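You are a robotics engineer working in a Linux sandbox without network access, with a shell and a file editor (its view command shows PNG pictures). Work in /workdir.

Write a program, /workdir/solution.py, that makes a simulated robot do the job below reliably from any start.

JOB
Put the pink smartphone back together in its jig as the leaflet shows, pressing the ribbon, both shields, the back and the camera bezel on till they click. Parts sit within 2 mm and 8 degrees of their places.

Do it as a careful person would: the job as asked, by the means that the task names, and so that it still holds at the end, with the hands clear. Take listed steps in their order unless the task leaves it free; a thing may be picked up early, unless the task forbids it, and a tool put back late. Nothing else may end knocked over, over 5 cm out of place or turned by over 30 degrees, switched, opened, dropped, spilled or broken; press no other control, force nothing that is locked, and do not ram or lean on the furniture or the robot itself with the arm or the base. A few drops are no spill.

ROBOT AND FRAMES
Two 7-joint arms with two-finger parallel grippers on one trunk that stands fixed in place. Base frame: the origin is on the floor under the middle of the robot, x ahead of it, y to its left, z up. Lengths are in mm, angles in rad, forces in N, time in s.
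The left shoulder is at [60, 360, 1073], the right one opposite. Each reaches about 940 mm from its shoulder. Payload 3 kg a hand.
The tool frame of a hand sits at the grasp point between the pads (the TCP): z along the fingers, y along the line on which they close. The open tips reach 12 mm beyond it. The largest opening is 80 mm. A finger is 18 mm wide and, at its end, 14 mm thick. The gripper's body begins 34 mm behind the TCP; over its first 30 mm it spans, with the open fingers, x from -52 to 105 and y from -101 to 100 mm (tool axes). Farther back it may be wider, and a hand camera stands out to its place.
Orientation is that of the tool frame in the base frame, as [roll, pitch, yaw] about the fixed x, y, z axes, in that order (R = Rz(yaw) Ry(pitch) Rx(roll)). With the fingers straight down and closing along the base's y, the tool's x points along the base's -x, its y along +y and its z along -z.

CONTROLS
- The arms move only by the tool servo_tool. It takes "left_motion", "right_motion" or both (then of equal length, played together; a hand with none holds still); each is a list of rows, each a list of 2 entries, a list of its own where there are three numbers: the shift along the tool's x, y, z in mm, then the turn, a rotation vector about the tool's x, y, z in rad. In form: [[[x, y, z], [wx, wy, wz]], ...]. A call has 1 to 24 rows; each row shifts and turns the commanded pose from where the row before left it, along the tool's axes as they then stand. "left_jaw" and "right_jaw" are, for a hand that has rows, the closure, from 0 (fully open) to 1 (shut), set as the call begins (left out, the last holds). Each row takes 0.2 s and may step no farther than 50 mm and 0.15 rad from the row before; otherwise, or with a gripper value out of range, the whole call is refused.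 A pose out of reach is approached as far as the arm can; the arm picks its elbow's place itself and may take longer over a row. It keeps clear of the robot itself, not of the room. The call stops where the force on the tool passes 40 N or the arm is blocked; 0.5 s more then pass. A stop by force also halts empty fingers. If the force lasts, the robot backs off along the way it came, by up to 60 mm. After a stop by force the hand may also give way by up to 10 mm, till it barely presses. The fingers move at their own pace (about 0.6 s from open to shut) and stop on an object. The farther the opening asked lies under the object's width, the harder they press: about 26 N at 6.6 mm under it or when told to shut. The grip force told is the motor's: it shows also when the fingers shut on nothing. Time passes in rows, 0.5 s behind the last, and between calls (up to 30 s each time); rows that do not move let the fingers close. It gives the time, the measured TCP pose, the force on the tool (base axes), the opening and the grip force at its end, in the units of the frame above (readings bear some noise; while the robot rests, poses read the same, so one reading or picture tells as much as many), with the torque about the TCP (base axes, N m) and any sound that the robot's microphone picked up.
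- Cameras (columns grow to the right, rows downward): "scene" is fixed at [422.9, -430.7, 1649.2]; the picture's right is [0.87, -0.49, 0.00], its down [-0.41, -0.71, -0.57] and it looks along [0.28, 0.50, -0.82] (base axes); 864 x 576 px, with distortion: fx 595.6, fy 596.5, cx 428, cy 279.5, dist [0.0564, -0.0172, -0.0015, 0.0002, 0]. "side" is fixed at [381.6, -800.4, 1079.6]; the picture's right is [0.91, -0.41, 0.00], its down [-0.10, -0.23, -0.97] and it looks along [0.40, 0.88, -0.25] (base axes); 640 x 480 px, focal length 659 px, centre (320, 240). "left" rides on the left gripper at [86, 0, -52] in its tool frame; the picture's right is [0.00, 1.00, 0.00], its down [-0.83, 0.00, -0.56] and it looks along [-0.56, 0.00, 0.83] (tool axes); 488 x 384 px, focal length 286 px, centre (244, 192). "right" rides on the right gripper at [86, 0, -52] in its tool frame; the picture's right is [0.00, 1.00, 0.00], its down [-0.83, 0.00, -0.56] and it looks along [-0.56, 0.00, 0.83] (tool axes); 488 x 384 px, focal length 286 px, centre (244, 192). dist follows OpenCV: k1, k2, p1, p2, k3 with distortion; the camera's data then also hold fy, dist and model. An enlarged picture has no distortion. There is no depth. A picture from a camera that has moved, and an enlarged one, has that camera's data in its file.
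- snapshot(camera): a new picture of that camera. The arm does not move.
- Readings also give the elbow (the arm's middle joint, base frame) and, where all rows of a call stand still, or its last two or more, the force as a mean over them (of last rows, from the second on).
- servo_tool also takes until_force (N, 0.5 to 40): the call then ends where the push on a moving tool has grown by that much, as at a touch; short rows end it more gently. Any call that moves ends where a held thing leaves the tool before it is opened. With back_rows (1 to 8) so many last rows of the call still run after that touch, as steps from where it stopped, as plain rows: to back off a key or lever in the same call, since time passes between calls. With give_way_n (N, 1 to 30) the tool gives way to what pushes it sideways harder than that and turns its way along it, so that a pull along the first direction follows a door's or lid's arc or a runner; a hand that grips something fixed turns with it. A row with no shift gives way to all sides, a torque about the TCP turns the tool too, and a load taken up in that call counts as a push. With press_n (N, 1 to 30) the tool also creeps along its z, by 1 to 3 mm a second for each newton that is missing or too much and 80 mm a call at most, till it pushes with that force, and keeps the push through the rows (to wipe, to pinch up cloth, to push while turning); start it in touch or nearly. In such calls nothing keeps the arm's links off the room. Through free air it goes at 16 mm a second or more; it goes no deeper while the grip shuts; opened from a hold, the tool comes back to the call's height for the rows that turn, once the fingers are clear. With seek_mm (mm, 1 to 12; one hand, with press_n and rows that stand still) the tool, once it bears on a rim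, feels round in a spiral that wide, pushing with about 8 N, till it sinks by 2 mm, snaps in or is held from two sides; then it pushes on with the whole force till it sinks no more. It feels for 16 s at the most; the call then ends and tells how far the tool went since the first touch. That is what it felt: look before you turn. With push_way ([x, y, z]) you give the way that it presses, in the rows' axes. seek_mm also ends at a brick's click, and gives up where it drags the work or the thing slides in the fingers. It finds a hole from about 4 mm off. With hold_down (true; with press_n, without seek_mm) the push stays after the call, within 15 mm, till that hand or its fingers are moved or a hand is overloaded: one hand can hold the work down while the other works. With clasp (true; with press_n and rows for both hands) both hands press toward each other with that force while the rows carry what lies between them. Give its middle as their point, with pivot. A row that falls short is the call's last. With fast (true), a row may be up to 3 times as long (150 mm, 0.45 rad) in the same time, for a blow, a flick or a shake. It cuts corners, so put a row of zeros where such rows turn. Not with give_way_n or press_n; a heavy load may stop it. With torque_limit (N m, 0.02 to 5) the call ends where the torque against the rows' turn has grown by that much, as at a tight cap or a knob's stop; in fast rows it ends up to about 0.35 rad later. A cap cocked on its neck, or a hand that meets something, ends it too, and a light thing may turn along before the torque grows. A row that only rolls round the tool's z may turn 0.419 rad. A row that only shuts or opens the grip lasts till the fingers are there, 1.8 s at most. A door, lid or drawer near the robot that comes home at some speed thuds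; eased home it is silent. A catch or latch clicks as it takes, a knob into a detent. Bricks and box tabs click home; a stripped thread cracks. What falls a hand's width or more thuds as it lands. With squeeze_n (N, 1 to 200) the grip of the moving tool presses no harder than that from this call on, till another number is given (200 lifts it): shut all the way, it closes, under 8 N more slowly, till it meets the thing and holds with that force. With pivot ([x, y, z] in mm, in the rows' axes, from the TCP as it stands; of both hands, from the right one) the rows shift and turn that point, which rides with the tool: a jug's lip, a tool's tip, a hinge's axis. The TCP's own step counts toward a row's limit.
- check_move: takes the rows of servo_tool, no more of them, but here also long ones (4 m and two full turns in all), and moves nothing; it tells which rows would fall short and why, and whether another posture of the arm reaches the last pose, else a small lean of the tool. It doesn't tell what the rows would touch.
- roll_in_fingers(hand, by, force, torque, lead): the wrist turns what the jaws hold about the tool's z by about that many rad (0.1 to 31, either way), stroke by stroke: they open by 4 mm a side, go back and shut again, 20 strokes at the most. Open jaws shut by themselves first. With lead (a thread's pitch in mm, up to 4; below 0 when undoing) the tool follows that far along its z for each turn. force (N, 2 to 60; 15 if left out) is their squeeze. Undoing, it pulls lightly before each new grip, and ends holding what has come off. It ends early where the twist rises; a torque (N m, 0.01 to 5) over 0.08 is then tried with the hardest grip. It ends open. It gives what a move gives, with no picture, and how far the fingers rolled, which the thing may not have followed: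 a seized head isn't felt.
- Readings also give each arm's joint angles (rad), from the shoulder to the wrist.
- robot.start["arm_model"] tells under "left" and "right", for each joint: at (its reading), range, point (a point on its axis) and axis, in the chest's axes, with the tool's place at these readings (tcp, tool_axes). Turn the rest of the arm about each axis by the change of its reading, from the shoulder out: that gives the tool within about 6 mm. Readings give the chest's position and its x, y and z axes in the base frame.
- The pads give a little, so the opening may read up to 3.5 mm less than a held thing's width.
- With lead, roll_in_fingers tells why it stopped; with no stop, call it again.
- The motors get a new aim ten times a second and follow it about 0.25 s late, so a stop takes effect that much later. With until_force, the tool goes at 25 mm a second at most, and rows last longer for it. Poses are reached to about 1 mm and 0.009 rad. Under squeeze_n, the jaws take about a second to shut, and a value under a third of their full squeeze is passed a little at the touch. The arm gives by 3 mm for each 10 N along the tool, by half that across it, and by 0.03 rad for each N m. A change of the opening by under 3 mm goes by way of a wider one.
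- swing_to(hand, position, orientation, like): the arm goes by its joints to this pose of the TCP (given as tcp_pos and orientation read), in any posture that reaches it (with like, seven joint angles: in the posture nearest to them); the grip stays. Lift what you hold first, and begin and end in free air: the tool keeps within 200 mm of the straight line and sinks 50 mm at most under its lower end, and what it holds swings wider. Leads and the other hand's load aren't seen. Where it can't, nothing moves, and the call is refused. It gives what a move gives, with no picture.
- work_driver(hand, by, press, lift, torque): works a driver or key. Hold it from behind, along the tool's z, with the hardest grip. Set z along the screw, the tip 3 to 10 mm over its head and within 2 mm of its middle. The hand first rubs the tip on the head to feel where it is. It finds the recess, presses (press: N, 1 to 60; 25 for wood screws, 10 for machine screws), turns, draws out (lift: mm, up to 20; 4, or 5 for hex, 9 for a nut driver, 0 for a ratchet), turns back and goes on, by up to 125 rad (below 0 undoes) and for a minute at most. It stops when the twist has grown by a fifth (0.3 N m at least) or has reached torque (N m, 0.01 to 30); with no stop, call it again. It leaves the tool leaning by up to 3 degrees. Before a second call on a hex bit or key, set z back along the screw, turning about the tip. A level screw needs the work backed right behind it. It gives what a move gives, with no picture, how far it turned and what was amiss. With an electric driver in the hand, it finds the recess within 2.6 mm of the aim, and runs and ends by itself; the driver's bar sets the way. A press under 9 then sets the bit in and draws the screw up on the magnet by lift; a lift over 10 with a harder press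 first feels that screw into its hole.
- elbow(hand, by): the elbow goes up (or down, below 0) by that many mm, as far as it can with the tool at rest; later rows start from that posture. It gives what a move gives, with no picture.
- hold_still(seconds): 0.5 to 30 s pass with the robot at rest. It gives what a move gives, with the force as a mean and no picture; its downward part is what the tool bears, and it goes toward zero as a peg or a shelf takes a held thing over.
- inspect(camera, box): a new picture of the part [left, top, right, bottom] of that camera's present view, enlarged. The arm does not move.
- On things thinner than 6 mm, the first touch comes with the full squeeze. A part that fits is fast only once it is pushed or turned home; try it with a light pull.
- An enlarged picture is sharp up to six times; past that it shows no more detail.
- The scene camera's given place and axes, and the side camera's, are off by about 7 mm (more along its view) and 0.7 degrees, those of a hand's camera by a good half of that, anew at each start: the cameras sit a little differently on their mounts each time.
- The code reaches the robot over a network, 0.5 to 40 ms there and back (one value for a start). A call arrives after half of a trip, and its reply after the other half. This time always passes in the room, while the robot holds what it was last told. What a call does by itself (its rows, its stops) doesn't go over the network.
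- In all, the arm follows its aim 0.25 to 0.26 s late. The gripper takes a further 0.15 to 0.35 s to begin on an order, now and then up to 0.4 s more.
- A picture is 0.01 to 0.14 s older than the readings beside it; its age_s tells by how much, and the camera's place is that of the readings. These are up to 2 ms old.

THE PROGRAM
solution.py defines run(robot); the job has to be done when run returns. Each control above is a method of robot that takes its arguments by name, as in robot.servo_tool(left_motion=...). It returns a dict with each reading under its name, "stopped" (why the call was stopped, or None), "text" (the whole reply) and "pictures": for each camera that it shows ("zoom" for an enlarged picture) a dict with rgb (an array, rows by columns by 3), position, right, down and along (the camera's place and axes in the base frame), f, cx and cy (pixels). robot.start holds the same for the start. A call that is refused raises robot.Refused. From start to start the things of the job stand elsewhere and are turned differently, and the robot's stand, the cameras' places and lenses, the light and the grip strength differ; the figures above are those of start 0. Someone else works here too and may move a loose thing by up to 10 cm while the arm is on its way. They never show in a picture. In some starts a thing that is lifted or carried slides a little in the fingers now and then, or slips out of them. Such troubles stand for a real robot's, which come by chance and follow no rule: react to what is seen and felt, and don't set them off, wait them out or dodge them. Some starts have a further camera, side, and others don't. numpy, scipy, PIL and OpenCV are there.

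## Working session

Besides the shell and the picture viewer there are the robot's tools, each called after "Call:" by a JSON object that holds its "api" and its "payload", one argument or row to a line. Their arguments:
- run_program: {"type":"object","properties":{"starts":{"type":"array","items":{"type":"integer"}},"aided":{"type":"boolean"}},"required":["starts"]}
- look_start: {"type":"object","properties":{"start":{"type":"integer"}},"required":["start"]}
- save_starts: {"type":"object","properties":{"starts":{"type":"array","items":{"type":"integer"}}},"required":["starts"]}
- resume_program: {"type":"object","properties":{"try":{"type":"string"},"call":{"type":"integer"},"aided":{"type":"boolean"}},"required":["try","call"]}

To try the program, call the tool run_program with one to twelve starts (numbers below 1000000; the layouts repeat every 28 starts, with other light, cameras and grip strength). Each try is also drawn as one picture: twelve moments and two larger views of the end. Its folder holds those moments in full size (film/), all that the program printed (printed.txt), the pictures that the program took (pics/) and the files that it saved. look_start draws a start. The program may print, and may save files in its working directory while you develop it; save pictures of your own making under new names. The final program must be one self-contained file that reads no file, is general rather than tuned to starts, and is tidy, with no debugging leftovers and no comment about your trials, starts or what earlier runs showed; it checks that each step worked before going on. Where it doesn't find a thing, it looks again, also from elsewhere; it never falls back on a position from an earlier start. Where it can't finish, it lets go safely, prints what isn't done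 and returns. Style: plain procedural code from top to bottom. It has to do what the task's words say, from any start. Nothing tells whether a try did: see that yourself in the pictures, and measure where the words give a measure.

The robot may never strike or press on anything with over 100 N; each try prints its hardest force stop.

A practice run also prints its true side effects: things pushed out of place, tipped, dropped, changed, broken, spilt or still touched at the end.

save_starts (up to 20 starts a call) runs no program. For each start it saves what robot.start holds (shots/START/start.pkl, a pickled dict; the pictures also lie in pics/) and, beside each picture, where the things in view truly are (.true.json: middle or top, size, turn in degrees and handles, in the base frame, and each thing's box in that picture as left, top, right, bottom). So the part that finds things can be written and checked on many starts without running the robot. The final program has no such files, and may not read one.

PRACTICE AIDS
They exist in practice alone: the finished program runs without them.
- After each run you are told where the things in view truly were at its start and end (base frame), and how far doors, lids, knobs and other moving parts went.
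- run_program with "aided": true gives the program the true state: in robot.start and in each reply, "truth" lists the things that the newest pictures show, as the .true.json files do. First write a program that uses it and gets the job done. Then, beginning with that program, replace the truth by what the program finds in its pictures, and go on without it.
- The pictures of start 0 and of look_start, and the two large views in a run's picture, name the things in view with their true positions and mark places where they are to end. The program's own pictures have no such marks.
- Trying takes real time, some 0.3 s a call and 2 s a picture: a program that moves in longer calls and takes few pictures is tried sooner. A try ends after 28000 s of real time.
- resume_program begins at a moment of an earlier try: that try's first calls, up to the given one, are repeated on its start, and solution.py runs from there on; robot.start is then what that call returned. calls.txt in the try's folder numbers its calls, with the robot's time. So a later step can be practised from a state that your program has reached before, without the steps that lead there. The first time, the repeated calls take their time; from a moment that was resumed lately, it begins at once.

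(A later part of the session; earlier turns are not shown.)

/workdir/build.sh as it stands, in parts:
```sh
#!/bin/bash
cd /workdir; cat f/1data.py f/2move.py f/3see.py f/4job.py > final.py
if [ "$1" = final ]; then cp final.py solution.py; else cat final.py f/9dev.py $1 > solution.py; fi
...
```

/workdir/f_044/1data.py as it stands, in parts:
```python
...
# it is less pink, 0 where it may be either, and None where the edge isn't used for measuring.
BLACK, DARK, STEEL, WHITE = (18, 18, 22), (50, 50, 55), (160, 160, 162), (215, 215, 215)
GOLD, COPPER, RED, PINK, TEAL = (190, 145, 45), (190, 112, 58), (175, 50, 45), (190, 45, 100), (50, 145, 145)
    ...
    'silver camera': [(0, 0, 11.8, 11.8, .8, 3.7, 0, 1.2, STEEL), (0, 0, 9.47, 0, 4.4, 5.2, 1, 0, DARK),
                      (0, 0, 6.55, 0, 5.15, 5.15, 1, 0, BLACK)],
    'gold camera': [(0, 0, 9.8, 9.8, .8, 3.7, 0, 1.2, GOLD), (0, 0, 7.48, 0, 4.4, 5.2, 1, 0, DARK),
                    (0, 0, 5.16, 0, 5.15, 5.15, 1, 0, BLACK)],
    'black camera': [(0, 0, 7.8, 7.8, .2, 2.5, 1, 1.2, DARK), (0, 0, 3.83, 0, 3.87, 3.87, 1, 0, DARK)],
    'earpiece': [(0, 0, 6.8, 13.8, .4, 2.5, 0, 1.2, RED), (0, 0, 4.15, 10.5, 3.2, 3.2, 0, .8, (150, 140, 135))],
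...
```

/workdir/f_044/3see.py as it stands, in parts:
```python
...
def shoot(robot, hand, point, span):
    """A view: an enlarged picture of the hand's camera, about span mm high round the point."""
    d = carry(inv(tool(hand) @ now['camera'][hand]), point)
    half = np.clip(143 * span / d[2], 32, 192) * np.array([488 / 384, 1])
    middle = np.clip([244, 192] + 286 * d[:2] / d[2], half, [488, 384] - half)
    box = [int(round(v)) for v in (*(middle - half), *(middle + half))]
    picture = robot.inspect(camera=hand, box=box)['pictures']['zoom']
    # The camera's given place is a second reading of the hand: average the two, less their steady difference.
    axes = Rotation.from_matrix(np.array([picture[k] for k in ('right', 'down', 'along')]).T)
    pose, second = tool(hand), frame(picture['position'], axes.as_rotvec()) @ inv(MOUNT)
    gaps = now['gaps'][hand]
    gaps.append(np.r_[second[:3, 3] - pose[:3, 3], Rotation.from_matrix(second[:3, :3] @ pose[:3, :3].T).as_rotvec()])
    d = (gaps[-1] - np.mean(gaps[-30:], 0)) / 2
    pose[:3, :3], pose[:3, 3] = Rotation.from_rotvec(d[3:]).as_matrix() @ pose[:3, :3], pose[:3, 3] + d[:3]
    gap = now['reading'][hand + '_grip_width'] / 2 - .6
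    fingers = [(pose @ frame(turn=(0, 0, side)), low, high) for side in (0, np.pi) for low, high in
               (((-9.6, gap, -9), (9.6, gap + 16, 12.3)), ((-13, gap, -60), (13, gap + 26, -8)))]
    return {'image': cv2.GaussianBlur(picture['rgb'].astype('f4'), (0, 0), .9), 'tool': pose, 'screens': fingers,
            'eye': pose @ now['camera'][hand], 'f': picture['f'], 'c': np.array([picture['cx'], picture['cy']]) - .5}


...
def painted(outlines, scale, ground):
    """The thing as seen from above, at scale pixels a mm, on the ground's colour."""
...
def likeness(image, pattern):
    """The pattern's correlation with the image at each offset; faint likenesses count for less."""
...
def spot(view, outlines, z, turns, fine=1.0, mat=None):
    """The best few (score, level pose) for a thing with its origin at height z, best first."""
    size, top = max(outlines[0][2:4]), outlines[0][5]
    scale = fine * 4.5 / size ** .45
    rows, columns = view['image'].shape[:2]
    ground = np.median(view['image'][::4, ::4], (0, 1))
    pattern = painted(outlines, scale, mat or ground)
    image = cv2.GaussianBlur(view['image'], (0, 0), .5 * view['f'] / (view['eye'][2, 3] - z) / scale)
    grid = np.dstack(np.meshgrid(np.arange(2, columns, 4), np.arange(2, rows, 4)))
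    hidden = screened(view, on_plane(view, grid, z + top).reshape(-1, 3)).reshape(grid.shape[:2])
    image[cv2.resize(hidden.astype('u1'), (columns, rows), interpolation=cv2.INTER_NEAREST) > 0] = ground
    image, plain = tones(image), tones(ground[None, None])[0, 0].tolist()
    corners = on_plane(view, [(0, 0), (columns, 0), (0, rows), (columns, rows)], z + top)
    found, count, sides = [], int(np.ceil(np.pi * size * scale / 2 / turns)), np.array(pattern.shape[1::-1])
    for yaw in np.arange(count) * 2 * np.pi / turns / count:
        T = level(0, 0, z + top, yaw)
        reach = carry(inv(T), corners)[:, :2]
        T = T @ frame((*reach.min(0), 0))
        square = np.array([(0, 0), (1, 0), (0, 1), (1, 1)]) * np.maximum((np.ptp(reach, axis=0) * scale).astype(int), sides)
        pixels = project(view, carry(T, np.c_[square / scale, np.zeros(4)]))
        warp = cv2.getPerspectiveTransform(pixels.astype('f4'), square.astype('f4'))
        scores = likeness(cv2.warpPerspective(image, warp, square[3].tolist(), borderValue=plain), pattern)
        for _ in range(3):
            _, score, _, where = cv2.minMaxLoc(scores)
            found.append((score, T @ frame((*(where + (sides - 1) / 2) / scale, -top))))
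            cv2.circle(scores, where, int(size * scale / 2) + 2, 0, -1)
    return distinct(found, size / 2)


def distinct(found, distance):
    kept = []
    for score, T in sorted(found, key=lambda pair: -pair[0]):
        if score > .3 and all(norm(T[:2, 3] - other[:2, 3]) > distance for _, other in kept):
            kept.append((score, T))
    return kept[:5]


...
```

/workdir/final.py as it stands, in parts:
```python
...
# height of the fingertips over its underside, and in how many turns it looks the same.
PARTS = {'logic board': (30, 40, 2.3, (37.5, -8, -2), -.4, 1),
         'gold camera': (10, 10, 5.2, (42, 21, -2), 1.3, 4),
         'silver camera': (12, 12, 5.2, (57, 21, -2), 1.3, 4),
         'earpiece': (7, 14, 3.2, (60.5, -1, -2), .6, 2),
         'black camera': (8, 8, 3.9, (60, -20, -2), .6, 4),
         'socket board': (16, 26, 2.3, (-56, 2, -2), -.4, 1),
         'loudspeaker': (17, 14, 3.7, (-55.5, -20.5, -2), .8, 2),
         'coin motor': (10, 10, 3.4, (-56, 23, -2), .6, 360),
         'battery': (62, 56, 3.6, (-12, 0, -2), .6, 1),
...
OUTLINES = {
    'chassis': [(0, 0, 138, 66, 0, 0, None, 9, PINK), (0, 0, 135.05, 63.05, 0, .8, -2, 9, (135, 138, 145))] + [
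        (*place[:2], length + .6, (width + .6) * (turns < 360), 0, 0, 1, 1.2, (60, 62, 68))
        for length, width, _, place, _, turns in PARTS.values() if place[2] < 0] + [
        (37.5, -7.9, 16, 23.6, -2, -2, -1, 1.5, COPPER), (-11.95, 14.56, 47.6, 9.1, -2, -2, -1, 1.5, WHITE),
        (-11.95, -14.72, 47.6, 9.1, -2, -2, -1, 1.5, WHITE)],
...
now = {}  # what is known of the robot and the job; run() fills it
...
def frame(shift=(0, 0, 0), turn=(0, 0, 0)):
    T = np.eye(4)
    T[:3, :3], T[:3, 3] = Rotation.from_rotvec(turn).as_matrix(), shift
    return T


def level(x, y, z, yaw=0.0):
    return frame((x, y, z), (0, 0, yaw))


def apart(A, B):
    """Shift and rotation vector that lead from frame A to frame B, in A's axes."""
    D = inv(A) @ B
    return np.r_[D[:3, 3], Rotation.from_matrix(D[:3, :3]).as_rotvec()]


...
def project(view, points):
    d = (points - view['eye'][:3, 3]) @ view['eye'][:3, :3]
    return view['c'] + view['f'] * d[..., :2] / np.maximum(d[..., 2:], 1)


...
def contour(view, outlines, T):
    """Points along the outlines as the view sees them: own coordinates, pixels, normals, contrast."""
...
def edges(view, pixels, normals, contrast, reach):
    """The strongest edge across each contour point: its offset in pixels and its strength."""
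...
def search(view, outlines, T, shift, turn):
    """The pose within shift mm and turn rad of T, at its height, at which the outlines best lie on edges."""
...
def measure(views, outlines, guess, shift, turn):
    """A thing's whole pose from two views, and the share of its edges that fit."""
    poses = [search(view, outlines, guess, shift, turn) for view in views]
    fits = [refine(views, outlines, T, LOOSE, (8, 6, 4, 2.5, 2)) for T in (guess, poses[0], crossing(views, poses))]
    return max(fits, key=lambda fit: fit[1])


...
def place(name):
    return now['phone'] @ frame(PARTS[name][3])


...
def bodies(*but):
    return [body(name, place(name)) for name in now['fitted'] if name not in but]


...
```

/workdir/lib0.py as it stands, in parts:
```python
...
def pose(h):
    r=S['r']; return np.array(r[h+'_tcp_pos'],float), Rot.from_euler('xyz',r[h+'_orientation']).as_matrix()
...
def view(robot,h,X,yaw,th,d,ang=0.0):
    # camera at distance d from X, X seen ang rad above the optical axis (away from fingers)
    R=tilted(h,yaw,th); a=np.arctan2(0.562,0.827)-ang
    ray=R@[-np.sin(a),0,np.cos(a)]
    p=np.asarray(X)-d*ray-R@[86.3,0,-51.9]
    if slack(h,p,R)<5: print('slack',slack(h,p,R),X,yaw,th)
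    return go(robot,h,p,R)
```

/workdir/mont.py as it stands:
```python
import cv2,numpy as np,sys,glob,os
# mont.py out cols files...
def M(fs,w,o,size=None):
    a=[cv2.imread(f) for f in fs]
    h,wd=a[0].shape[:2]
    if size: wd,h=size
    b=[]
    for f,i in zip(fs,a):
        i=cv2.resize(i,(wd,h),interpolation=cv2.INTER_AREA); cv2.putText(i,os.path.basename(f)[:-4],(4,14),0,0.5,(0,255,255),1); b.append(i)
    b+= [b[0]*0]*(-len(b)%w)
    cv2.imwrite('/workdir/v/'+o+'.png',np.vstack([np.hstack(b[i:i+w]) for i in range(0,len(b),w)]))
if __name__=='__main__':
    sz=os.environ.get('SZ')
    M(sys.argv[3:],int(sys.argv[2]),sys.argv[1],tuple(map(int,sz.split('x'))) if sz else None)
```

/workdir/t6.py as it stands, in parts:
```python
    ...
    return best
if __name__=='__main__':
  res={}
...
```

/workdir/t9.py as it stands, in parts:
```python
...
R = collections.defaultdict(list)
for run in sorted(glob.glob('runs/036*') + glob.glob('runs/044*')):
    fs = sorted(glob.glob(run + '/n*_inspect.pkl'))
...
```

```bash
cd /workdir && echo RUN17; grep -v "sight_phone\|settle\|sight_held" runs/046_start17/log.txt | awk '/== upper/{p=1} p' | cut -c1-210; echo RUN46; grep -v "sight_phone\|settle\|sight_held" runs/046_start46/log.txt | awk '/== (earp|back)/{p=1} /== (black|bez)/{p=0} p' | cut -c1-210
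```

```text
RUN17
 631 c491  == upper shield
 634 c493 ... recognise n115 (<732.1 -164.9 753.0 y20.6> 1.00) None
 636 c496 ... measure n116 (<732.1 -164.8 753.2 y20.6> 1.00)
 636 c496 .. examine (<732.0 -164.8 753.1 y20.6> 44 1.00)
 645 c502 . grasp [-0.27 0.02 0.36 | 0.1 -0.1 0.1] w 43.90 9.50 0.94
 649 c505 .. !  stopped in row 7 (right hand): the held thing left the tool; the commanded pose is now the <735.9 23.0 793.8 y0.5 t13.9> w 53.80 F (-0.50 -0.70 0.40) 
 649 c505 . deliver False
 655 c510 ... measure n120 (<733.2 18.5 760.4 y-0.5 t4.3> 0.57)
 655 c510 .. inspect_place [-1.22 -2.30 1.33 | 2.1 -3.8 -0.5]
 664 c514 ... !  stopped in row 4 (right hand): the force on the tool changed by as much as was asked; the  <738.9 18.7 777.6 y-0.5 t14.6> w 0.00 F (-0.10 -1.00 -0.20) 
 668 c516 .. nudge None
 672 c520 ... measure n122 (<734.3 19.2 760.3 y-0.6 t3.9> 0.57)
 672 c520 .. inspect_place [-0.28 -2.28 1.26 | 1.8 -3.4 -0.8]
 683 c527 ... !  stopped in row 6 (right hand): the force on the tool changed by as much as was asked; the  <738.7 19.9 777.1 y-0.8 t14.5> w 0.70 F (-0.90 0.20 0.30) 
 687 c529 .. nudge None
 691 c533 ... measure n124 (<733.8 16.3 759.5 y-0.1 t2.7> 0.99)
 691 c533 .. inspect_place [-0.67 -5.16 0.37 | 2.3 -1.4 -0.3]
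 691 c533 . seat False
 693 c535 ... recognise n125 (<733.8 16.2 758.5 y-0.1> 0.99) None
 698 c538 ... measure n126 (<734.0 16.3 759.6 y-0.1 t2.4> 1.00)
 698 c538 .. examine (<734.0 16.3 759.6 y-0.1 t2.4> 45 1.00)
 700 c540 .. !  stopped in row 3 (right hand): the force on the tool changed by as much as was asked; the  <734.2 13.3 775.6 y-90.4 t12.1> w 53.10 F (0.00 -0.60 0.10) 
 705 c543 . grasp [-0.06 -0.84 -2.10 | -0.4 -0.0 0.0] w 44.50 9.10 0.99
 715 c552 . deliver True
 720 c556 ... measure n132 (<734.0 21.3 760.6 y0.3> 1.00)
 720 c556 .. inspect_place [-0.19 -0.10 1.53 | 0.1 -0.0 0.3]
 731 c559 ... ! snap stopped in row 14 (right hand): the force on the tool changed by as much as was asked; the <733.0 20.5 775.2 y0.2> w 0.20 F (0.20 0.90 1.20) 
 732 c560 ... ! pop  <733.6 20.0 801.3 y0.2> w 0.20 F (0.10 0.40 0.20) 
 732 c560 .. press None
 732 c560 . seat True
 732 c560  fit None
 732 c560  == back
 736 c562 ... recognise n133 (<831.5 -298.3 752.8 y20.5> 1.00) None
 739 c565 ... measure n134 (<831.6 -298.4 752.9 y20.6> 1.00)
 739 c565 .. examine (<831.6 -298.5 753.1 y20.5> 66 1.00)
 752 c576 . grasp [0.67 -0.05 0.11 | -0.0 0.4 -0.0] w 65.40 9.00 1.00
 758 c579 .. !  stopped in row 9 (right hand): the held thing left the tool; the commanded pose is now the <693.1 32.2 783.3 y0.7 t15.1> w 61.60 F (-0.10 0.30 0.10) 
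 758 c579 . deliver False
 764 c584 ... measure n138 (<690.9 29.3 759.6 y0.3> 0.93)
 764 c584 .. inspect_place [0.77 -0.27 0.48 | 0.4 0.0 -0.2]
 773 c587 ... !  stopped in row 11 (right hand): the force on the tool changed by as much as was asked; the <690.6 28.6 777.2 y0.7> w 0.20 F (-0.80 0.80 0.80) 
 775 c588 ... ! snap, snap  <691.2 29.0 776.1 y0.7> w 0.20 F (-0.80 -0.70 2.70) 4
 777 c589 .. press None
 777 c589 . seat True
 777 c589  fit None
 781 c591  == bezel
 786 c593 ... recognise n139 (<670.0 216.2 753.3 y176.1> 1.00) None
 787 c596 ... measure n140 (<670.0 216.1 753.1 y-3.9> 1.00)
 787 c596 .. examine (<670.0 216.1 753.1 y-3.9> 17 1.00)
 797 c603 . grasp [-0.42 0.01 -0.08 | 0.0 0.2 -0.0] w 16.50 7.70 0.91
 808 c612 . deliver True
 811 c616 ... measure n146 (<741.7 51.0 764.2 y-0.2 t0.6> 1.00)
 811 c616 .. inspect_place [0.32 0.15 1.23 | -0.6 -0.0 -0.1]
 822 c619 ... ! snap stopped in row 19 (left hand): the force on the tool changed by as much as was asked; the  <741.3 50.8 777.8 y-0.3> w 0.00 F (0.40 0.50 0.20) 
 824 c620 .. press None
 824 c620 . seat True
 824 c620  fit None
 827 c622 . find_phone left <691.6 29.4 759.1 y0.5> 128.88
 853 c630 . find_phone left <821.2 28.4 759.1 y0.9> 128.88
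 853 c630  push_jig_back left <821.2 28.4 759.1 y0.9> -0.77
RUN46
 205 c136  == earpiece
 213 c138 ... recognise n043 (<678.4 242.1 753.6 y16.5> 1.00) None
 213 c139 .... CM left hand would fall short: row 3, 4 (row 3: the arm is stretched; short by 15.0 mm and 0.017 rad; no clear posture reaches the last pose from here; it does with the tool turned by [0.0, -0.50
 213 c139 ... reachable <677.5 245.2 768.0 y106.4 t14.3> <751.8 -18.8 771.7 y89.9 t14.3>
 213 c140 .... CM left hand would fall short: row 3, 4 (row 3: the arm is stretched; short by 55.0 mm and 0.052 rad; no clear posture reaches the last pose from here; it does with the tool turned by [-0.367, -0
 213 c140 ... reachable <678.4 242.5 768.9 y106.4 t25.8> <751.8 -21.6 772.6 y89.9 t25.8>
 213 c141 .... CM left hand would fall short: row 3, 4 (row 3: joint 2, 7 at its end (1 is at the shoulder); short by 149.0 mm and 0.157 rad; another posture of the arm reaches the last pose) (-0.29 0.55 0.41 2
 213 c141 ... reachable <679.4 239.0 768.0 y-73.5 t14.3> <751.8 -25.3 771.7 y-90.1 t14.3>
 213 c142 .... CM left hand would fall short: row 2, 3, 4 (row 2: joint 2, 7 at its end (1 is at the shoulder); short by 17.0 mm and 0.017 rad; another posture of the arm reaches the last pose) (-0.29 0.55 0.41
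 213 c142 ... reachable <678.6 241.7 768.9 y-73.4 t25.8> <751.8 -22.4 772.6 y-90.1 t25.8>
 215 c145 ... measure n044 (<678.4 241.9 753.3 y16.7> 0.95)
 215 c145 .. examine (<678.4 241.9 753.3 y16.6> 14 1.00)
 222 c150 .. !  stopped in row 1 (left hand): the held thing left the tool; the commanded pose is now the  <682.0 242.9 767.5 y16.8 t14.4> w 13.00 F (-0.10 0.70 0.00) 
 224 c152 . grasp [-0.58 0.08 0.20 | -0.0 -0.2 -0.0] w 13.70 5.20 1.00
 251 c177 . deliver True
 255 c181 ... measure n051 (<751.6 -22.0 757.2 y-0.3 t7.9> 0.86)
 255 c181 .. inspect_place [-0.38 0.03 -0.09 | 0.5 7.8 -0.3]
 255 c181 . seat True
 255 c181  fit None
 644 c465  == back
 648 c467 ... recognise n120 (<838.8 -424.3 752.8 y29.7> 1.00) None
 651 c470 ... measure n121 (<838.7 -424.3 752.9 y29.8> 1.00)
 651 c470 .. examine (<838.7 -424.3 752.9 y29.8> 66 1.00)
 660 c476 . grasp [-0.47 0.18 0.24 | 0.0 0.1 0.1] w 65.50 10.90 1.00
 663 c477 ... !  stopped in row 10 (right hand): the held thing left the tool; the commanded pose is now th <741.8 -188.7 797.4 y10.0 t14.4> w 63.00 F (-0.90 3.00 1.60) 
 663 c477 .. travel stopped in row 10 (right hand): the held thing left the tool; the commanded pose is now the measured one <694.8 -78.7 797.0 y-0.2 t14.4> <741.8 -188.7 797.4 y10.0 t14.4> (-0.11 0.82 0.37 1.7
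 663 c477 . deliver False
 666 c480 ... recognise n123 (None 0) 
 666 c480 .. examine None
 674 c482 .. survey 738.12 -189.14
 674 c482 .. sightings back <797.0 -331.8 752.9 y16.8>
 674 c482 .. sightings back <797.0 -331.8 752.9 y16.8>
 679 c484 ... recognise n125 (<798.6 -333.8 748.7 y18.0 t0.9> 1.00) None
 682 c487 ... measure n126 (<798.7 -333.7 748.2 y18.1 t3.0> 1.00)
 682 c487 .. examine (<798.7 -333.7 748.2 y18.1 t3.0> 66 1.00)
 684 c488 .. !  stopped in row 6 (right hand): the force on the tool changed by as much as was asked; the  <801.7 -331.3 767.6 y18.6 t15.1> w 74.20 F (-0.10 -0.30 0.00) 
 686 c489 . grasp False w 74.20 0.10 1.00
 688 c491 ... recognise n127 (<798.9 -333.6 748.6 y18.0 t1.0> 1.00) None
 690 c494 ... measure n128 (<799.0 -333.5 748.2 y18.0 t3.1> 1.00)
 690 c494 .. examine (<799.0 -333.5 748.2 y18.0 t3.1> 66 1.00)
 693 c495 .. !  stopped in row 7 (right hand): the force on the tool changed by as much as was asked; the  <803.5 -333.2 767.8 y18.8 t14.9> w 73.90 F (-0.20 -1.10 0.90) 
 694 c496 . grasp False w 73.90 0.10 1.00
 696 c498 ... recognise n129 (<799.1 -333.6 748.8 y18.0 t1.0> 1.00) None
 699 c501 ... measure n130 (<799.0 -333.5 748.4 y18.0 t3.0> 1.00)
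 699 c501 .. examine (<799.0 -333.5 748.4 y18.0 t3.0> 66 1.00)
 701 c502 .. !  stopped in row 6 (right hand): the force on the tool changed by as much as was asked; the  <802.7 -328.5 767.5 y18.6 t14.9> w 74.10 F (0.10 1.40 -0.60) 
 708 c505 . grasp False w 76.10 0.10 1.00
 710 c507 ... recognise n131 (<799.3 -333.5 748.5 y18.1 t1.0> 1.00) None
 713 c510 ... measure n132 (<799.2 -333.4 748.3 y18.0 t2.8> 1.00)
 713 c510 .. examine (<799.2 -333.4 748.3 y18.0 t2.8> 66 1.00)
 715 c511 .. !  stopped in row 6 (right hand): the force on the tool changed by as much as was asked; the  <803.9 -333.0 767.3 y18.4 t15.0> w 73.90 F (-0.20 0.00 -0.10) 
 722 c514 . grasp False w 75.80 0.10 1.00
 723 c516 ... recognise n133 (<800.0 -331.8 748.5 y18.0 t1.0> 1.00) None
 726 c519 ... measure n134 (<800.0 -331.7 748.2 y18.0 t2.9> 1.00)
 726 c519 .. examine (<800.0 -331.7 748.2 y18.0 t2.9> 66 1.00)
 728 c520 .. !  stopped in row 6 (right hand): the force on the tool changed by as much as was asked; the  <803.6 -330.9 767.0 y18.7 t14.5> w 74.10 F (0.60 0.30 -0.20) 
 735 c523 . grasp False w 76.20 0.10 1.00
 737 c525 ... recognise n135 (<799.6 -330.9 748.6 y18.7 t0.9> 1.00) None
 740 c528 ... measure n136 (<799.5 -330.9 748.2 y18.7 t3.0> 1.00)
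 740 c528 .. examine (<799.5 -330.9 748.2 y18.7 t3.0> 66 1.00)
 742 c529 .. !  stopped in row 6 (right hand): the force on the tool changed by as much as was asked; the  <801.9 -328.5 766.9 y19.4 t14.8> w 74.50 F (-0.40 0.30 0.40) 
 748 c532 . grasp False w 76.30 0.00 1.00
 750 c534 ... recognise n137 (<801.2 -335.6 748.8 y18.0 t0.8> 1.00) None
 753 c537 ... measure n138 (<801.1 -335.5 748.3 y18.0 t3.1> 1.00)
 753 c537 .. examine (<801.1 -335.5 748.3 y18.0 t3.1> 66 1.00)
 755 c538 .. !  stopped in row 6 (right hand): the force on the tool changed by as much as was asked; the  <803.8 -332.9 767.1 y18.7 t15.0> w 74.00 F (-0.80 0.20 0.40) 
 760 c541 . grasp [0.33 0.14 -4.42 | 0.0 -0.2 -0.0] w 65.20 10.80 1.00
 774 c553 . deliver True
 780 c557 ... measure n144 (<691.6 -20.4 759.4 y-0.6> 0.97)
 780 c557 .. inspect_place [0.10 -0.12 0.47 | -0.1 0.1 -0.5]
 790 c560 ... !  stopped in row 10 (right hand): the force on the tool changed by as much as was asked; the <691.8 -19.7 777.1 y0.2> w 0.00 F (0.00 -0.40 0.00) 
 795 c562 ... ! snap  <692.2 -19.8 775.8 y0.2> w 0.00 F (-4.30 -3.20 8.60) 7
 797 c563 .. press None
 797 c563 . seat True
 797 c563  fit None
```

```bash
cd /workdir && python3 mont.py a 3 runs/046_start46/n12[456]*.jpg runs/046_start46/n13[189]*.jpg; grep -n "" runs/046_start46/log.txt | sed -n '/c488/,/c489/p' | cut -c1-200 | head; grep "c49[0-9]\|c50[0-9]" runs/046_start46/log.txt | grep -v "recog\|measure" | cut -c1-200
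```

```text
296: 684 c488 .. !  stopped in row 6 (right hand): the force on the tool changed by as much as was asked; the  <801.7 -331.3 767.6 y18.6 t15.1> w 74.20 F (-0.10 -0.30 0.00) 
297: 686 c489 . grasp False w 74.20 0.10 1.00
 690 c494 .. examine (<799.0 -333.5 748.2 y18.0 t3.1> 66 1.00)
 693 c495 .. !  stopped in row 7 (right hand): the force on the tool changed by as much as was asked; the  <803.5 -333.2 767.8 y18.8 t14.9> w 73.90 F (-0.20 -1.10 0.90) 
 694 c496 . grasp False w 73.90 0.10 1.00
 699 c501 .. examine (<799.0 -333.5 748.4 y18.0 t3.0> 66 1.00)
 701 c502 .. !  stopped in row 6 (right hand): the force on the tool changed by as much as was asked; the  <802.7 -328.5 767.5 y18.6 t14.9> w 74.10 F (0.10 1.40 -0.60) 
 708 c505 . grasp False w 76.10 0.10 1.00
```

View /workdir/v/a.png

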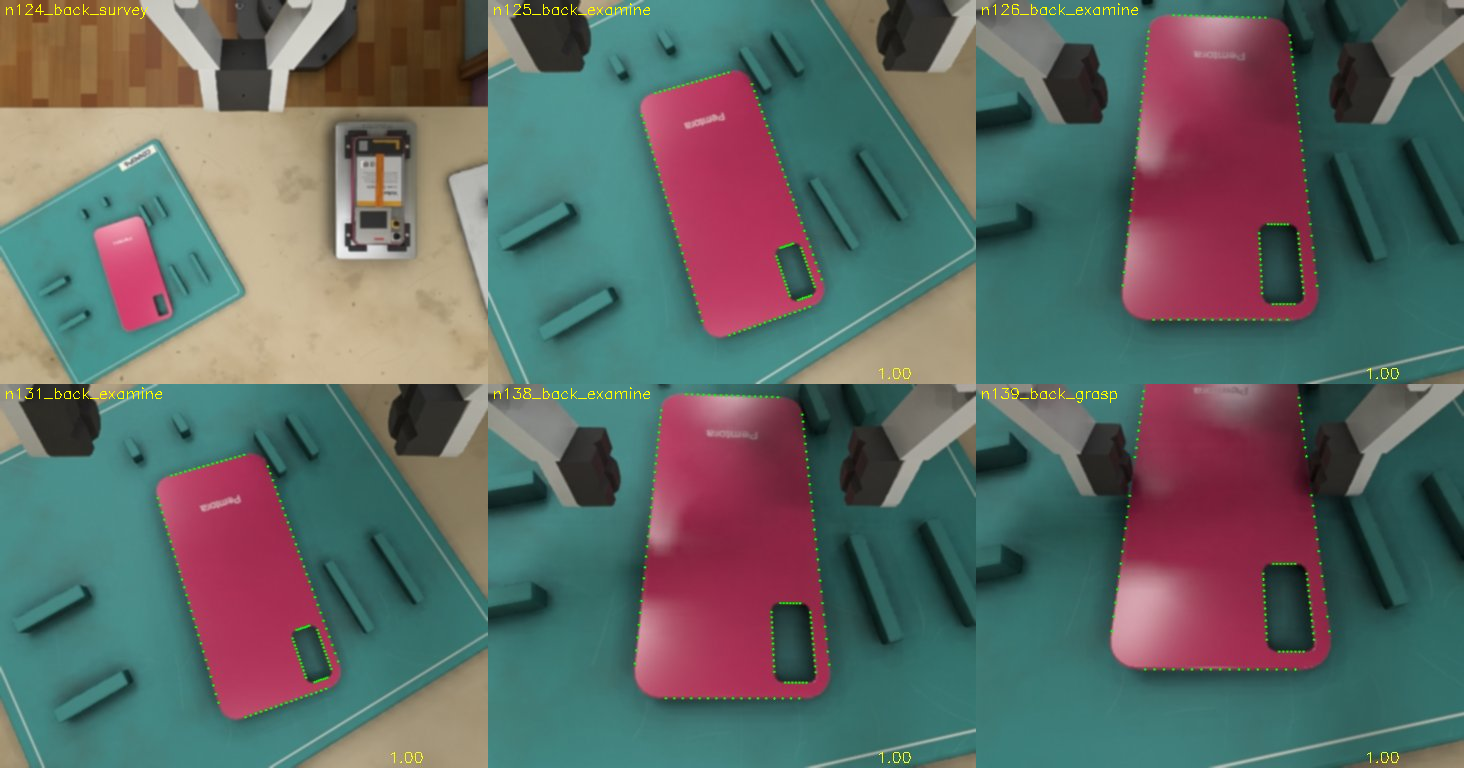

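```bash
cd /workdir && cat > t12.py <<'E'
import sys,glob,pickle,re,numpy as np,cv2
from final import *
np.set_printoptions(precision=2,suppress=True,linewidth=200)
def load(f):
    v=pickle.load(open(f,'rb')); v['image']=cv2.imdecode(v['image'],1)[...,::-1].astype('f4'); return v
OFF={'logic board':(62,52),'socket board':(62,-12),'loudspeaker':(62,-66),'silver camera':(0,58),'gold camera':(0,0),'black camera':(0,-58),'earpiece':(-56,58),'coin motor':(-56,0),'bezel':(-56,-58)}
def cases():
    for d in sorted(glob.glob('runs/036*')+glob.glob('runs/044*')+glob.glob('runs/046*')+glob.glob('runs/047*')+glob.glob('runs/048*')):
        t=open(d+'/log.txt').read()
        m=re.search(r'== logic board.*?examine \(<(\S+) (\S+) (\S+) y(\S+?)[ >]',t,re.S); x,y,z,a=map(float,m.groups())
        B=level(x,y,z,np.radians(a))@level(-62,-52,0)
        vs=[load(f) for f in sorted(glob.glob(d+'/n*__survey.pkl'))[:4]]
        yield d,vs,{n:B@level(*o,0) for n,o in OFF.items()}
if __name__=='__main__':
    ims=[]
    for d,vs,P in cases():
        for v in vs:
            p=project(v,P['black camera'][:3,3]+(0,0,3)).astype(int)
            if 20<p[0]<468 and 20<p[1]<364:
                im=cv2.resize(v['image'][p[1]-20:p[1]+20,p[0]-20:p[0]+20,::-1].astype('u1'),None,fx=4,fy=4,interpolation=cv2.INTER_CUBIC); cv2.putText(im,d[5:].replace('_start',' '),(2,12),0,.4,(0,0,255)); ims.append(im); break
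        else: print('unseen',d)
    while len(ims)%8: ims.append(0*ims[0])
    cv2.imwrite('v/a.png',np.vstack([np.hstack(ims[i:i+8]) for i in range(0,len(ims),8)]))
E
python3 t12.py
```

```text
(no output)
```

View /workdir/v/a.png

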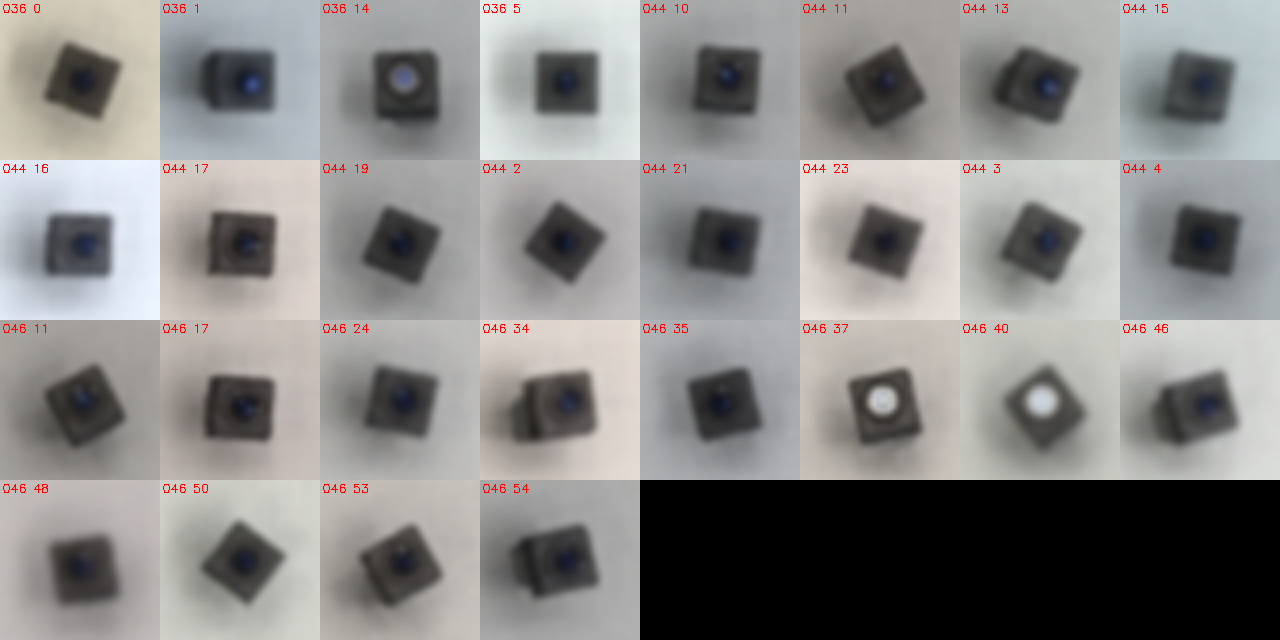

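```bash
cd /workdir && cat > t13.py <<'E'
import sys,glob,pickle,re,numpy as np,cv2
import final
from final import *
from t12 import load
names=list(PARTS)
def insp(vs,name,outlines):
    now.update(phone=vs[-1]['state']['phone'],fitted=names[:names.index(name)])
    length, width, _, (_, _, depth) = PARTS[name][:4]
    views=[(v,v['fits']['chassis'][2]) for v in vs]; now['phone']=views[-1][1]
    x, y = length / 2 + .3, width / 2 + .3
    rim = [(place(name) @ frame(turn=(0, 0, k * np.pi / 2)), ((x, y)[k % 2], -99, -1), (99, 99, 1.9)) for k in range(4) if depth < 0]
    views = [dict(view, eye=now['phone'] @ inv(phone) @ view['eye'], screens=view['screens'] + rim + bodies(name, 'back')) for view, phone in views]
    T, share = measure(views[::-1], outlines, place(name), 4, .2)
    st=[]
    for v in views:
        pts,pix,nor,con=contour(v,outlines,T)
        st.append(np.median(edges(v,pix,nor,con,2)[1]) if len(pts)>3 else 0)
    return apart(place(name),T),share,st
if __name__=='__main__':
    name='black camera'
    for d in sorted(glob.glob('runs/044*')+glob.glob('runs/046*')):
        out=d[5:].ljust(12)
        for tag in ('blackc','earpie'):
            fs=sorted(glob.glob(f'{d}/n*_{tag}_inspect.pkl'))[-2:]
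            if len(fs)<2: out+=' '*70; continue
            vs=[load(f) for f in fs]
            for con in (1,0):
                o=[(*OUTLINES[name][1][:6],con,*OUTLINES[name][1][7:])]
                e,s,st=insp(vs,name,o); out+=' | %4.1f z%5.2f s%.2f %4.1f %4.1f'%(norm(e[:2]),e[2],s,*st)
        print(out)
E
python3 t13.py
```

```text
044_start10  |  0.3 z 0.07 s0.90 13.3 18.3 |  0.3 z 0.08 s0.92 13.3 18.4 |  1.2 z-3.60 s0.86  7.9  7.9 |  1.2 z-3.60 s0.86  8.0  7.9
044_start11  |  0.2 z 0.07 s1.00 10.7 18.5 |  0.2 z 0.05 s1.00 10.8 18.7 |  1.2 z-3.55 s0.86  7.6  7.6 |  1.0 z-0.63 s0.60  0.9  7.6
044_start13  |  0.2 z-0.02 s0.97 12.6 15.9 |  0.3 z-0.04 s0.96 12.6 16.2 |  1.2 z-3.59 s0.86  8.1  7.1 |  1.1 z-0.73 s0.58  1.0  7.1
044_start15  |  0.2 z 0.07 s0.97 11.9 13.5 |  0.2 z 0.07 s1.00 11.9 13.5 |  1.1 z-3.64 s0.88  7.3  7.3 |  1.1 z-3.65 s0.88  7.3  7.3
044_start16  |  0.2 z 0.06 s0.99 15.5 16.3 |  0.2 z 0.06 s0.99 15.6 16.3 |  1.2 z-3.41 s0.86  9.3  7.5 |  1.2 z-3.43 s0.86  9.4  7.6
044_start17  |  0.4 z 0.12 s1.00 13.4 19.0 |  0.4 z 0.12 s1.00 13.4 18.8 |  1.2 z-3.54 s0.86 10.0  7.8 |  1.0 z-0.71 s0.60  1.8  7.7
044_start19  |  0.2 z 0.02 s0.97 13.5 16.3 |  0.1 z 0.05 s0.97 13.6 16.2 |  1.2 z-3.61 s0.86  7.4  7.9 |  1.1 z-0.63 s0.61  0.6  7.8
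044_start2   |  0.1 z 0.05 s0.94 11.9 15.6 |  0.1 z 0.06 s0.99 11.8 15.6 |  1.2 z-3.61 s0.88  9.2  7.1 |  1.0 z-0.68 s0.60  1.5  7.2
044_start21  |  0.1 z 0.10 s0.97  9.6 16.6 |  0.2 z 0.10 s1.00  9.8 16.6 |  1.1 z-3.59 s0.86  7.3  7.2 |  1.0 z-0.64 s0.60  1.2  7.2
044_start23  |  0.3 z 0.03 s0.99 10.7 15.6 |  0.3 z 0.03 s1.00 10.7 15.6 |  1.2 z-3.56 s0.86 10.0  6.7 |  1.0 z-0.58 s0.61  1.0  6.6
044_start3   |  0.2 z 0.10 s0.94 17.1 15.8 |  0.2 z 0.09 s0.94 17.1 15.8 |  1.2 z-3.59 s0.86  9.2  6.9 |  1.0 z-0.70 s0.60  1.0  7.0
044_start4   |  0.1 z 0.09 s0.99 13.3 17.6 |  0.1 z 0.09 s0.99 13.1 17.8 |  1.2 z-3.57 s0.86  7.4  7.4 |  1.0 z-0.72 s0.57  1.5  7.4
046_start11  |  0.0 z 0.00 s0.00  0.0  0.0 |  0.0 z 0.00 s0.00  0.0  0.0 |  1.1 z-3.63 s0.86  7.3  7.9 |  1.1 z-0.73 s0.58  0.7  7.8
046_start17  |  0.0 z 0.00 s0.00  0.0  0.0 |  0.0 z 0.00 s0.00  0.0  0.0 |  1.2 z-3.53 s0.86  9.8  7.8 |  1.1 z-0.78 s0.61  0.9  7.8
046_start24  |  0.0 z-0.00 s0.00  0.0  0.0 |  0.0 z-0.00 s0.00  0.0  0.0 |  1.2 z-3.61 s0.89  8.3  7.7 |  1.2 z-3.61 s0.89  8.3  7.7
046_start34  |  0.0 z 0.00 s0.00  0.0  0.0 |  0.0 z 0.00 s0.00  0.0  0.0 |  1.2 z-3.58 s0.86  8.0  8.1 |  1.0 z-0.66 s0.58  1.2  8.2
046_start35  |  0.0 z-0.00 s0.00  0.0  0.0 |  0.0 z-0.00 s0.00  0.0  0.0 |  1.2 z-3.61 s0.86  9.1  8.9 |  0.9 z-0.68 s0.62  1.0  9.0
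046_start37                                                                        |  0.5 z-0.72 s1.00 13.2 12.7 |  0.5 z-0.72 s1.00 13.2 12.7
046_start40                                                                        |  1.1 z-3.64 s0.86  6.8  6.2 |  1.0 z-0.77 s0.61  1.4  6.2
046_start46  |  0.0 z 0.00 s0.00  0.0  0.0 |  0.0 z 0.00 s0.00  0.0  0.0 |  1.2 z-3.62 s0.88  8.2  7.8 |  1.0 z-0.61 s0.61  1.1  7.7
046_start48  |  0.0 z 0.00 s0.00  0.0  0.0 |  0.0 z 0.00 s0.00  0.0  0.0 |  1.2 z-3.62 s0.88  6.4  5.7 |  1.1 z-0.69 s0.56  0.9  5.7
046_start50  |  0.0 z 0.00 s0.00  0.0  0.0 |  0.0 z 0.00 s0.00  0.0  0.0 |  1.1 z-3.59 s0.86  7.7  8.7 |  1.0 z-0.78 s0.62  0.8  8.6
046_start53  |  0.0 z 0.00 s0.00  0.0  0.0 |  0.0 z 0.00 s0.00  0.0  0.0 |  1.2 z-3.55 s0.88  8.4  8.2 |  1.0 z-0.62 s0.60  1.1  8.3
046_start54  |  0.0 z 0.00 s0.00  0.0  0.0 |  0.0 z 0.00 s0.00  0.0  0.0 |  1.2 z-3.63 s0.86  8.6  7.3 |  1.0 z-0.78 s0.56  1.1  7.3
```

```bash
cd /workdir && python3 - <<'E'
def edit(p,pairs):
    s=open(p).read()
    for a,b in pairs:
        assert s.count(a)==1,(a,s.count(a)); s=s.replace(a,b)
    open(p,'w').write(s)
edit('f/1data.py',[
("BLACK, DARK, STEEL, WHITE = (18, 18, 22), (50, 50, 55), (160, 160, 162), (215, 215, 215)",
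 "BLACK, DARK, STEEL, WHITE, GLASS = (18, 18, 22), (50, 50, 55), (160, 160, 162), (215, 215, 215), (22, 26, 45)"),
("(0, 0, 6.55, 0, 5.15, 5.15, 1, 0, BLACK)","(0, 0, 6.55, 0, 5.15, 5.15, 0, 0, GLASS)"),
("(0, 0, 5.16, 0, 5.15, 5.15, 1, 0, BLACK)","(0, 0, 5.16, 0, 5.15, 5.15, 0, 0, GLASS)"),
("(0, 0, 3.83, 0, 3.87, 3.87, 1, 0, DARK)","(0, 0, 3.83, 0, 3.87, 3.87, 0, 0, GLASS)")])
edit('f/3see.py',[
("""    pattern = painted(outlines, scale, mat or ground)
""","""    glinting = [(*outline[:-1], WHITE if outline[-1] == GLASS else outline[-1]) for outline in outlines]
    patterns = [painted(looks, scale, mat or ground) for looks in [outlines] + [glinting] * (glinting != outlines)]
"""),
("np.array(pattern.shape[1::-1])","np.array(patterns[0].shape[1::-1])"),
("""        scores = likeness(cv2.warpPerspective(image, warp, square[3].tolist(), borderValue=plain), pattern)
""","""        upright = cv2.warpPerspective(image, warp, square[3].tolist(), borderValue=plain)
        scores = np.max([likeness(upright, pattern) for pattern in patterns], 0)
"""),
("""    # The camera's given place is a second reading of the hand: average the two, less their steady difference.
""","""    # The camera's given place is a second reading of the hand. Average the two, less their steady
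    # difference, of which one part is fixed in the room and one lies along the camera's view.
"""),
("""    gaps = now['gaps'][hand]
    gaps.append(np.r_[second[:3, 3] - pose[:3, 3], Rotation.from_matrix(second[:3, :3] @ pose[:3, :3].T).as_rotvec()])
    d = (gaps[-1] - np.mean(gaps[-30:], 0)) / 2
""","""    gap = np.r_[second[:3, 3] - pose[:3, 3], Rotation.from_matrix(second[:3, :3] @ pose[:3, :3].T).as_rotvec()]
    now['gaps'][hand].append(np.c_[np.eye(6), np.r_[picture['along'], 0, 0, 0], gap])
    terms, gaps = np.hsplit(np.vstack(now['gaps'][hand][-30:]), [7])
    d = (gaps - terms @ np.linalg.lstsq(terms, gaps, rcond=None)[0])[-6:, 0] / 2
"""),
("""    gap = now['reading'][hand + '_grip_width'] / 2 - .6
""","""    pad = now['reading'][hand + '_grip_width'] / 2 - .6
"""),
("(((-9.6, gap, -9), (9.6, gap + 16, 12.3)), ((-13, gap, -60), (13, gap + 26, -8)))","(((-9.6, pad, -9), (9.6, pad + 16, 12.3)), ((-13, pad, -60), (13, pad + 26, -8)))")])
E
./build.sh; cat > t14.py <<'E'
from t12 import *
import collections,time
R=collections.defaultdict(list)
for d,vs,P in cases():
    for n in sys.argv[1:] or P:
        found=distinct([p for v in vs for p in spot(v,OUTLINES[n],P[n][2,3],PARTS[n][5])],max(PARTS[n][:2])/2)
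        k=[i for i,(s,T) in enumerate(found) if norm(T[:2,3]-P[n][:2,3])<12]
        R[n].append('%d:%.2f/%.2f'%(k[0],found[k[0]][0],max([s for i,(s,T) in enumerate(found) if i!=k[0]]+[0])) if k else 'MISS')
for n in R: print(n,' '.join(R[n]))
E
time python3 t14.py
```

```text
956 final.py
logic board 0:0.69/0.00 0:0.81/0.00 0:0.82/0.00 0:0.88/0.00 0:0.79/0.00 0:0.84/0.00 0:0.41/0.00 0:0.69/0.00 0:0.54/0.00 0:0.64/0.00 0:0.75/0.00 0:0.57/0.00 0:0.65/0.00 0:0.67/0.00 0:0.51/0.00 0:0.84/0.00 0:0.83/0.00 0:0.62/0.00 0:0.66/0.00 0:0.37/0.00 0:0.84/0.00 0:0.85/0.00 0:0.83/0.00 0:0.55/0.00 0:0.79/0.00 0:0.57/0.00 0:0.81/0.00 0:0.79/0.00
socket board 0:0.61/0.00 0:0.76/0.00 0:0.86/0.00 0:0.86/0.00 0:0.49/0.00 0:0.72/0.00 0:0.41/0.00 0:0.53/0.00 0:0.40/0.00 0:0.55/0.00 0:0.53/0.00 0:0.50/0.00 0:0.53/0.00 0:0.54/0.00 MISS 0:0.66/0.00 0:0.71/0.00 0:0.57/0.00 0:0.39/0.00 0:0.41/0.00 0:0.88/0.00 0:0.84/0.00 0:0.83/0.00 0:0.44/0.00 0:0.72/0.00 0:0.44/0.00 0:0.53/0.00 0:0.67/0.00
loudspeaker 0:0.78/0.64 0:0.80/0.69 0:0.90/0.54 0:0.86/0.60 0:0.78/0.66 0:0.84/0.62 0:0.73/0.50 0:0.75/0.66 1:0.46/0.48 0:0.76/0.67 0:0.81/0.65 0:0.82/0.53 0:0.82/0.69 0:0.79/0.65 1:0.48/0.50 0:0.85/0.61 0:0.83/0.62 0:0.76/0.67 0:0.75/0.68 0:0.68/0.45 0:0.87/0.60 0:0.86/0.57 0:0.85/0.59 1:0.62/0.66 0:0.81/0.62 0:0.77/0.65 0:0.70/0.65 0:0.74/0.68
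silver camera 1:0.91/0.91 0:0.93/0.91 0:0.90/0.85 0:0.95/0.94 1:0.87/0.88 1:0.84/0.85 1:0.82/0.88 3:0.44/0.89 1:0.91/0.93 1:0.85/0.89 1:0.87/0.89 1:0.87/0.90 1:0.84/0.90 0:0.93/0.93 1:0.61/0.90 1:0.92/0.93 1:0.84/0.85 1:0.85/0.88 1:0.84/0.90 1:0.82/0.87 1:0.92/0.94 0:0.90/0.63 0:0.93/0.60 0:0.87/0.87 1:0.89/0.90 1:0.79/0.90 1:0.83/0.87 0:0.91/0.89
gold camera 0:0.88/0.79 0:0.87/0.75 0:0.79/0.72 0:0.93/0.77 0:0.82/0.73 0:0.83/0.71 0:0.82/0.72 1:0.44/0.52 0:0.87/0.82 0:0.88/0.76 0:0.85/0.74 0:0.86/0.77 0:0.86/0.73 0:0.89/0.80 0:0.67/0.64 0:0.89/0.78 0:0.83/0.71 0:0.87/0.76 0:0.86/0.74 0:0.75/0.71 0:0.89/0.72 0:0.82/0.77 0:0.81/0.78 0:0.81/0.78 0:0.84/0.80 0:0.82/0.67 0:0.86/0.74 0:0.85/0.69
black camera 0:0.94/0.92 1:0.88/0.92 2:0.82/0.90 0:0.97/0.93 0:0.90/0.90 1:0.87/0.88 1:0.87/0.89 0:0.90/0.66 0:0.94/0.93 0:0.90/0.88 0:0.92/0.90 0:0.94/0.91 0:0.92/0.88 0:0.96/0.93 0:0.92/0.81 0:0.97/0.91 1:0.87/0.88 0:0.89/0.88 0:0.92/0.88 1:0.82/0.90 0:0.96/0.92 1:0.84/0.90 1:0.75/0.93 1:0.84/0.92 0:0.92/0.91 0:0.92/0.83 1:0.88/0.88 1:0.87/0.92
earpiece 0:0.88/0.00 0:0.82/0.31 0:0.84/0.38 0:0.88/0.32 0:0.84/0.00 0:0.84/0.00 0:0.70/0.00 0:0.76/0.00 0:0.84/0.00 0:0.87/0.00 0:0.86/0.00 0:0.87/0.00 0:0.73/0.00 0:0.78/0.00 0:0.71/0.00 0:0.90/0.00 0:0.82/0.00 0:0.87/0.00 0:0.87/0.00 0:0.65/0.00 0:0.89/0.34 0:0.90/0.00 0:0.77/0.00 0:0.63/0.00 0:0.78/0.34 0:0.85/0.00 0:0.84/0.00 0:0.68/0.00
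coin motor 0:0.89/0.00 0:0.81/0.54 0:0.87/0.40 0:0.91/0.63 0:0.81/0.00 0:0.79/0.00 0:0.81/0.00 0:0.86/0.00 0:0.88/0.50 0:0.86/0.00 0:0.80/0.00 0:0.89/0.00 0:0.82/0.00 0:0.91/0.59 0:0.85/0.35 0:0.89/0.33 0:0.79/0.00 0:0.85/0.00 0:0.85/0.00 0:0.70/0.54 0:0.91/0.40 0:0.91/0.38 0:0.90/0.40 0:0.77/0.48 0:0.90/0.36 0:0.84/0.00 0:0.82/0.00 0:0.77/0.40
bezel 0:0.89/0.31 0:0.82/0.00 0:0.89/0.00 0:0.91/0.33 0:0.87/0.00 0:0.84/0.41 0:0.85/0.00 0:0.85/0.00 0:0.87/0.39 0:0.86/0.35 0:0.87/0.35 0:0.88/0.35 0:0.86/0.45 0:0.90/0.33 0:0.87/0.36 0:0.88/0.37 0:0.84/0.40 0:0.86/0.34 0:0.85/0.00 0:0.77/0.34 0:0.89/0.38 0:0.88/0.33 0:0.84/0.33 0:0.73/0.00 0:0.88/0.00 0:0.88/0.37 0:0.84/0.00 0:0.75/0.00
real	3m2.007s
user	3m4.207s
sys	0m14.824s
```

```bash
cd /workdir && cat > t15.py <<'E'
from t12 import *
rows=[]
for d,vs,P in cases():
    if d[5:] not in ('044_start15','044_start3','046_start34','044_start13','044_start17','046_start37'): continue
    ims=[]
    for n in ('logic board','socket board','loudspeaker','silver camera','gold camera','earpiece'):
        c=[(min(p[0],488-p[0],p[1],384-p[1]),p,v) for v in vs for p in [project(v,P[n][:3,3]+(0,0,3)).astype(int)]]
        m,p,v=max(c,key=lambda a:a[0]); I=np.pad(v['image'],((60,60),(60,60),(0,0)))
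        im=cv2.resize(I[p[1]+5:p[1]+115,p[0]+5:p[0]+115,::-1].astype('u1'),None,fx=1.5,fy=1.5,interpolation=cv2.INTER_CUBIC); cv2.putText(im,d[5:].replace('_start',' '),(2,12),0,.4,(0,0,255)); ims.append(im)
    rows.append(np.hstack(ims))
cv2.imwrite('v/a.png',np.vstack(rows))
E
python3 t15.py
```

```text
(no output)
```

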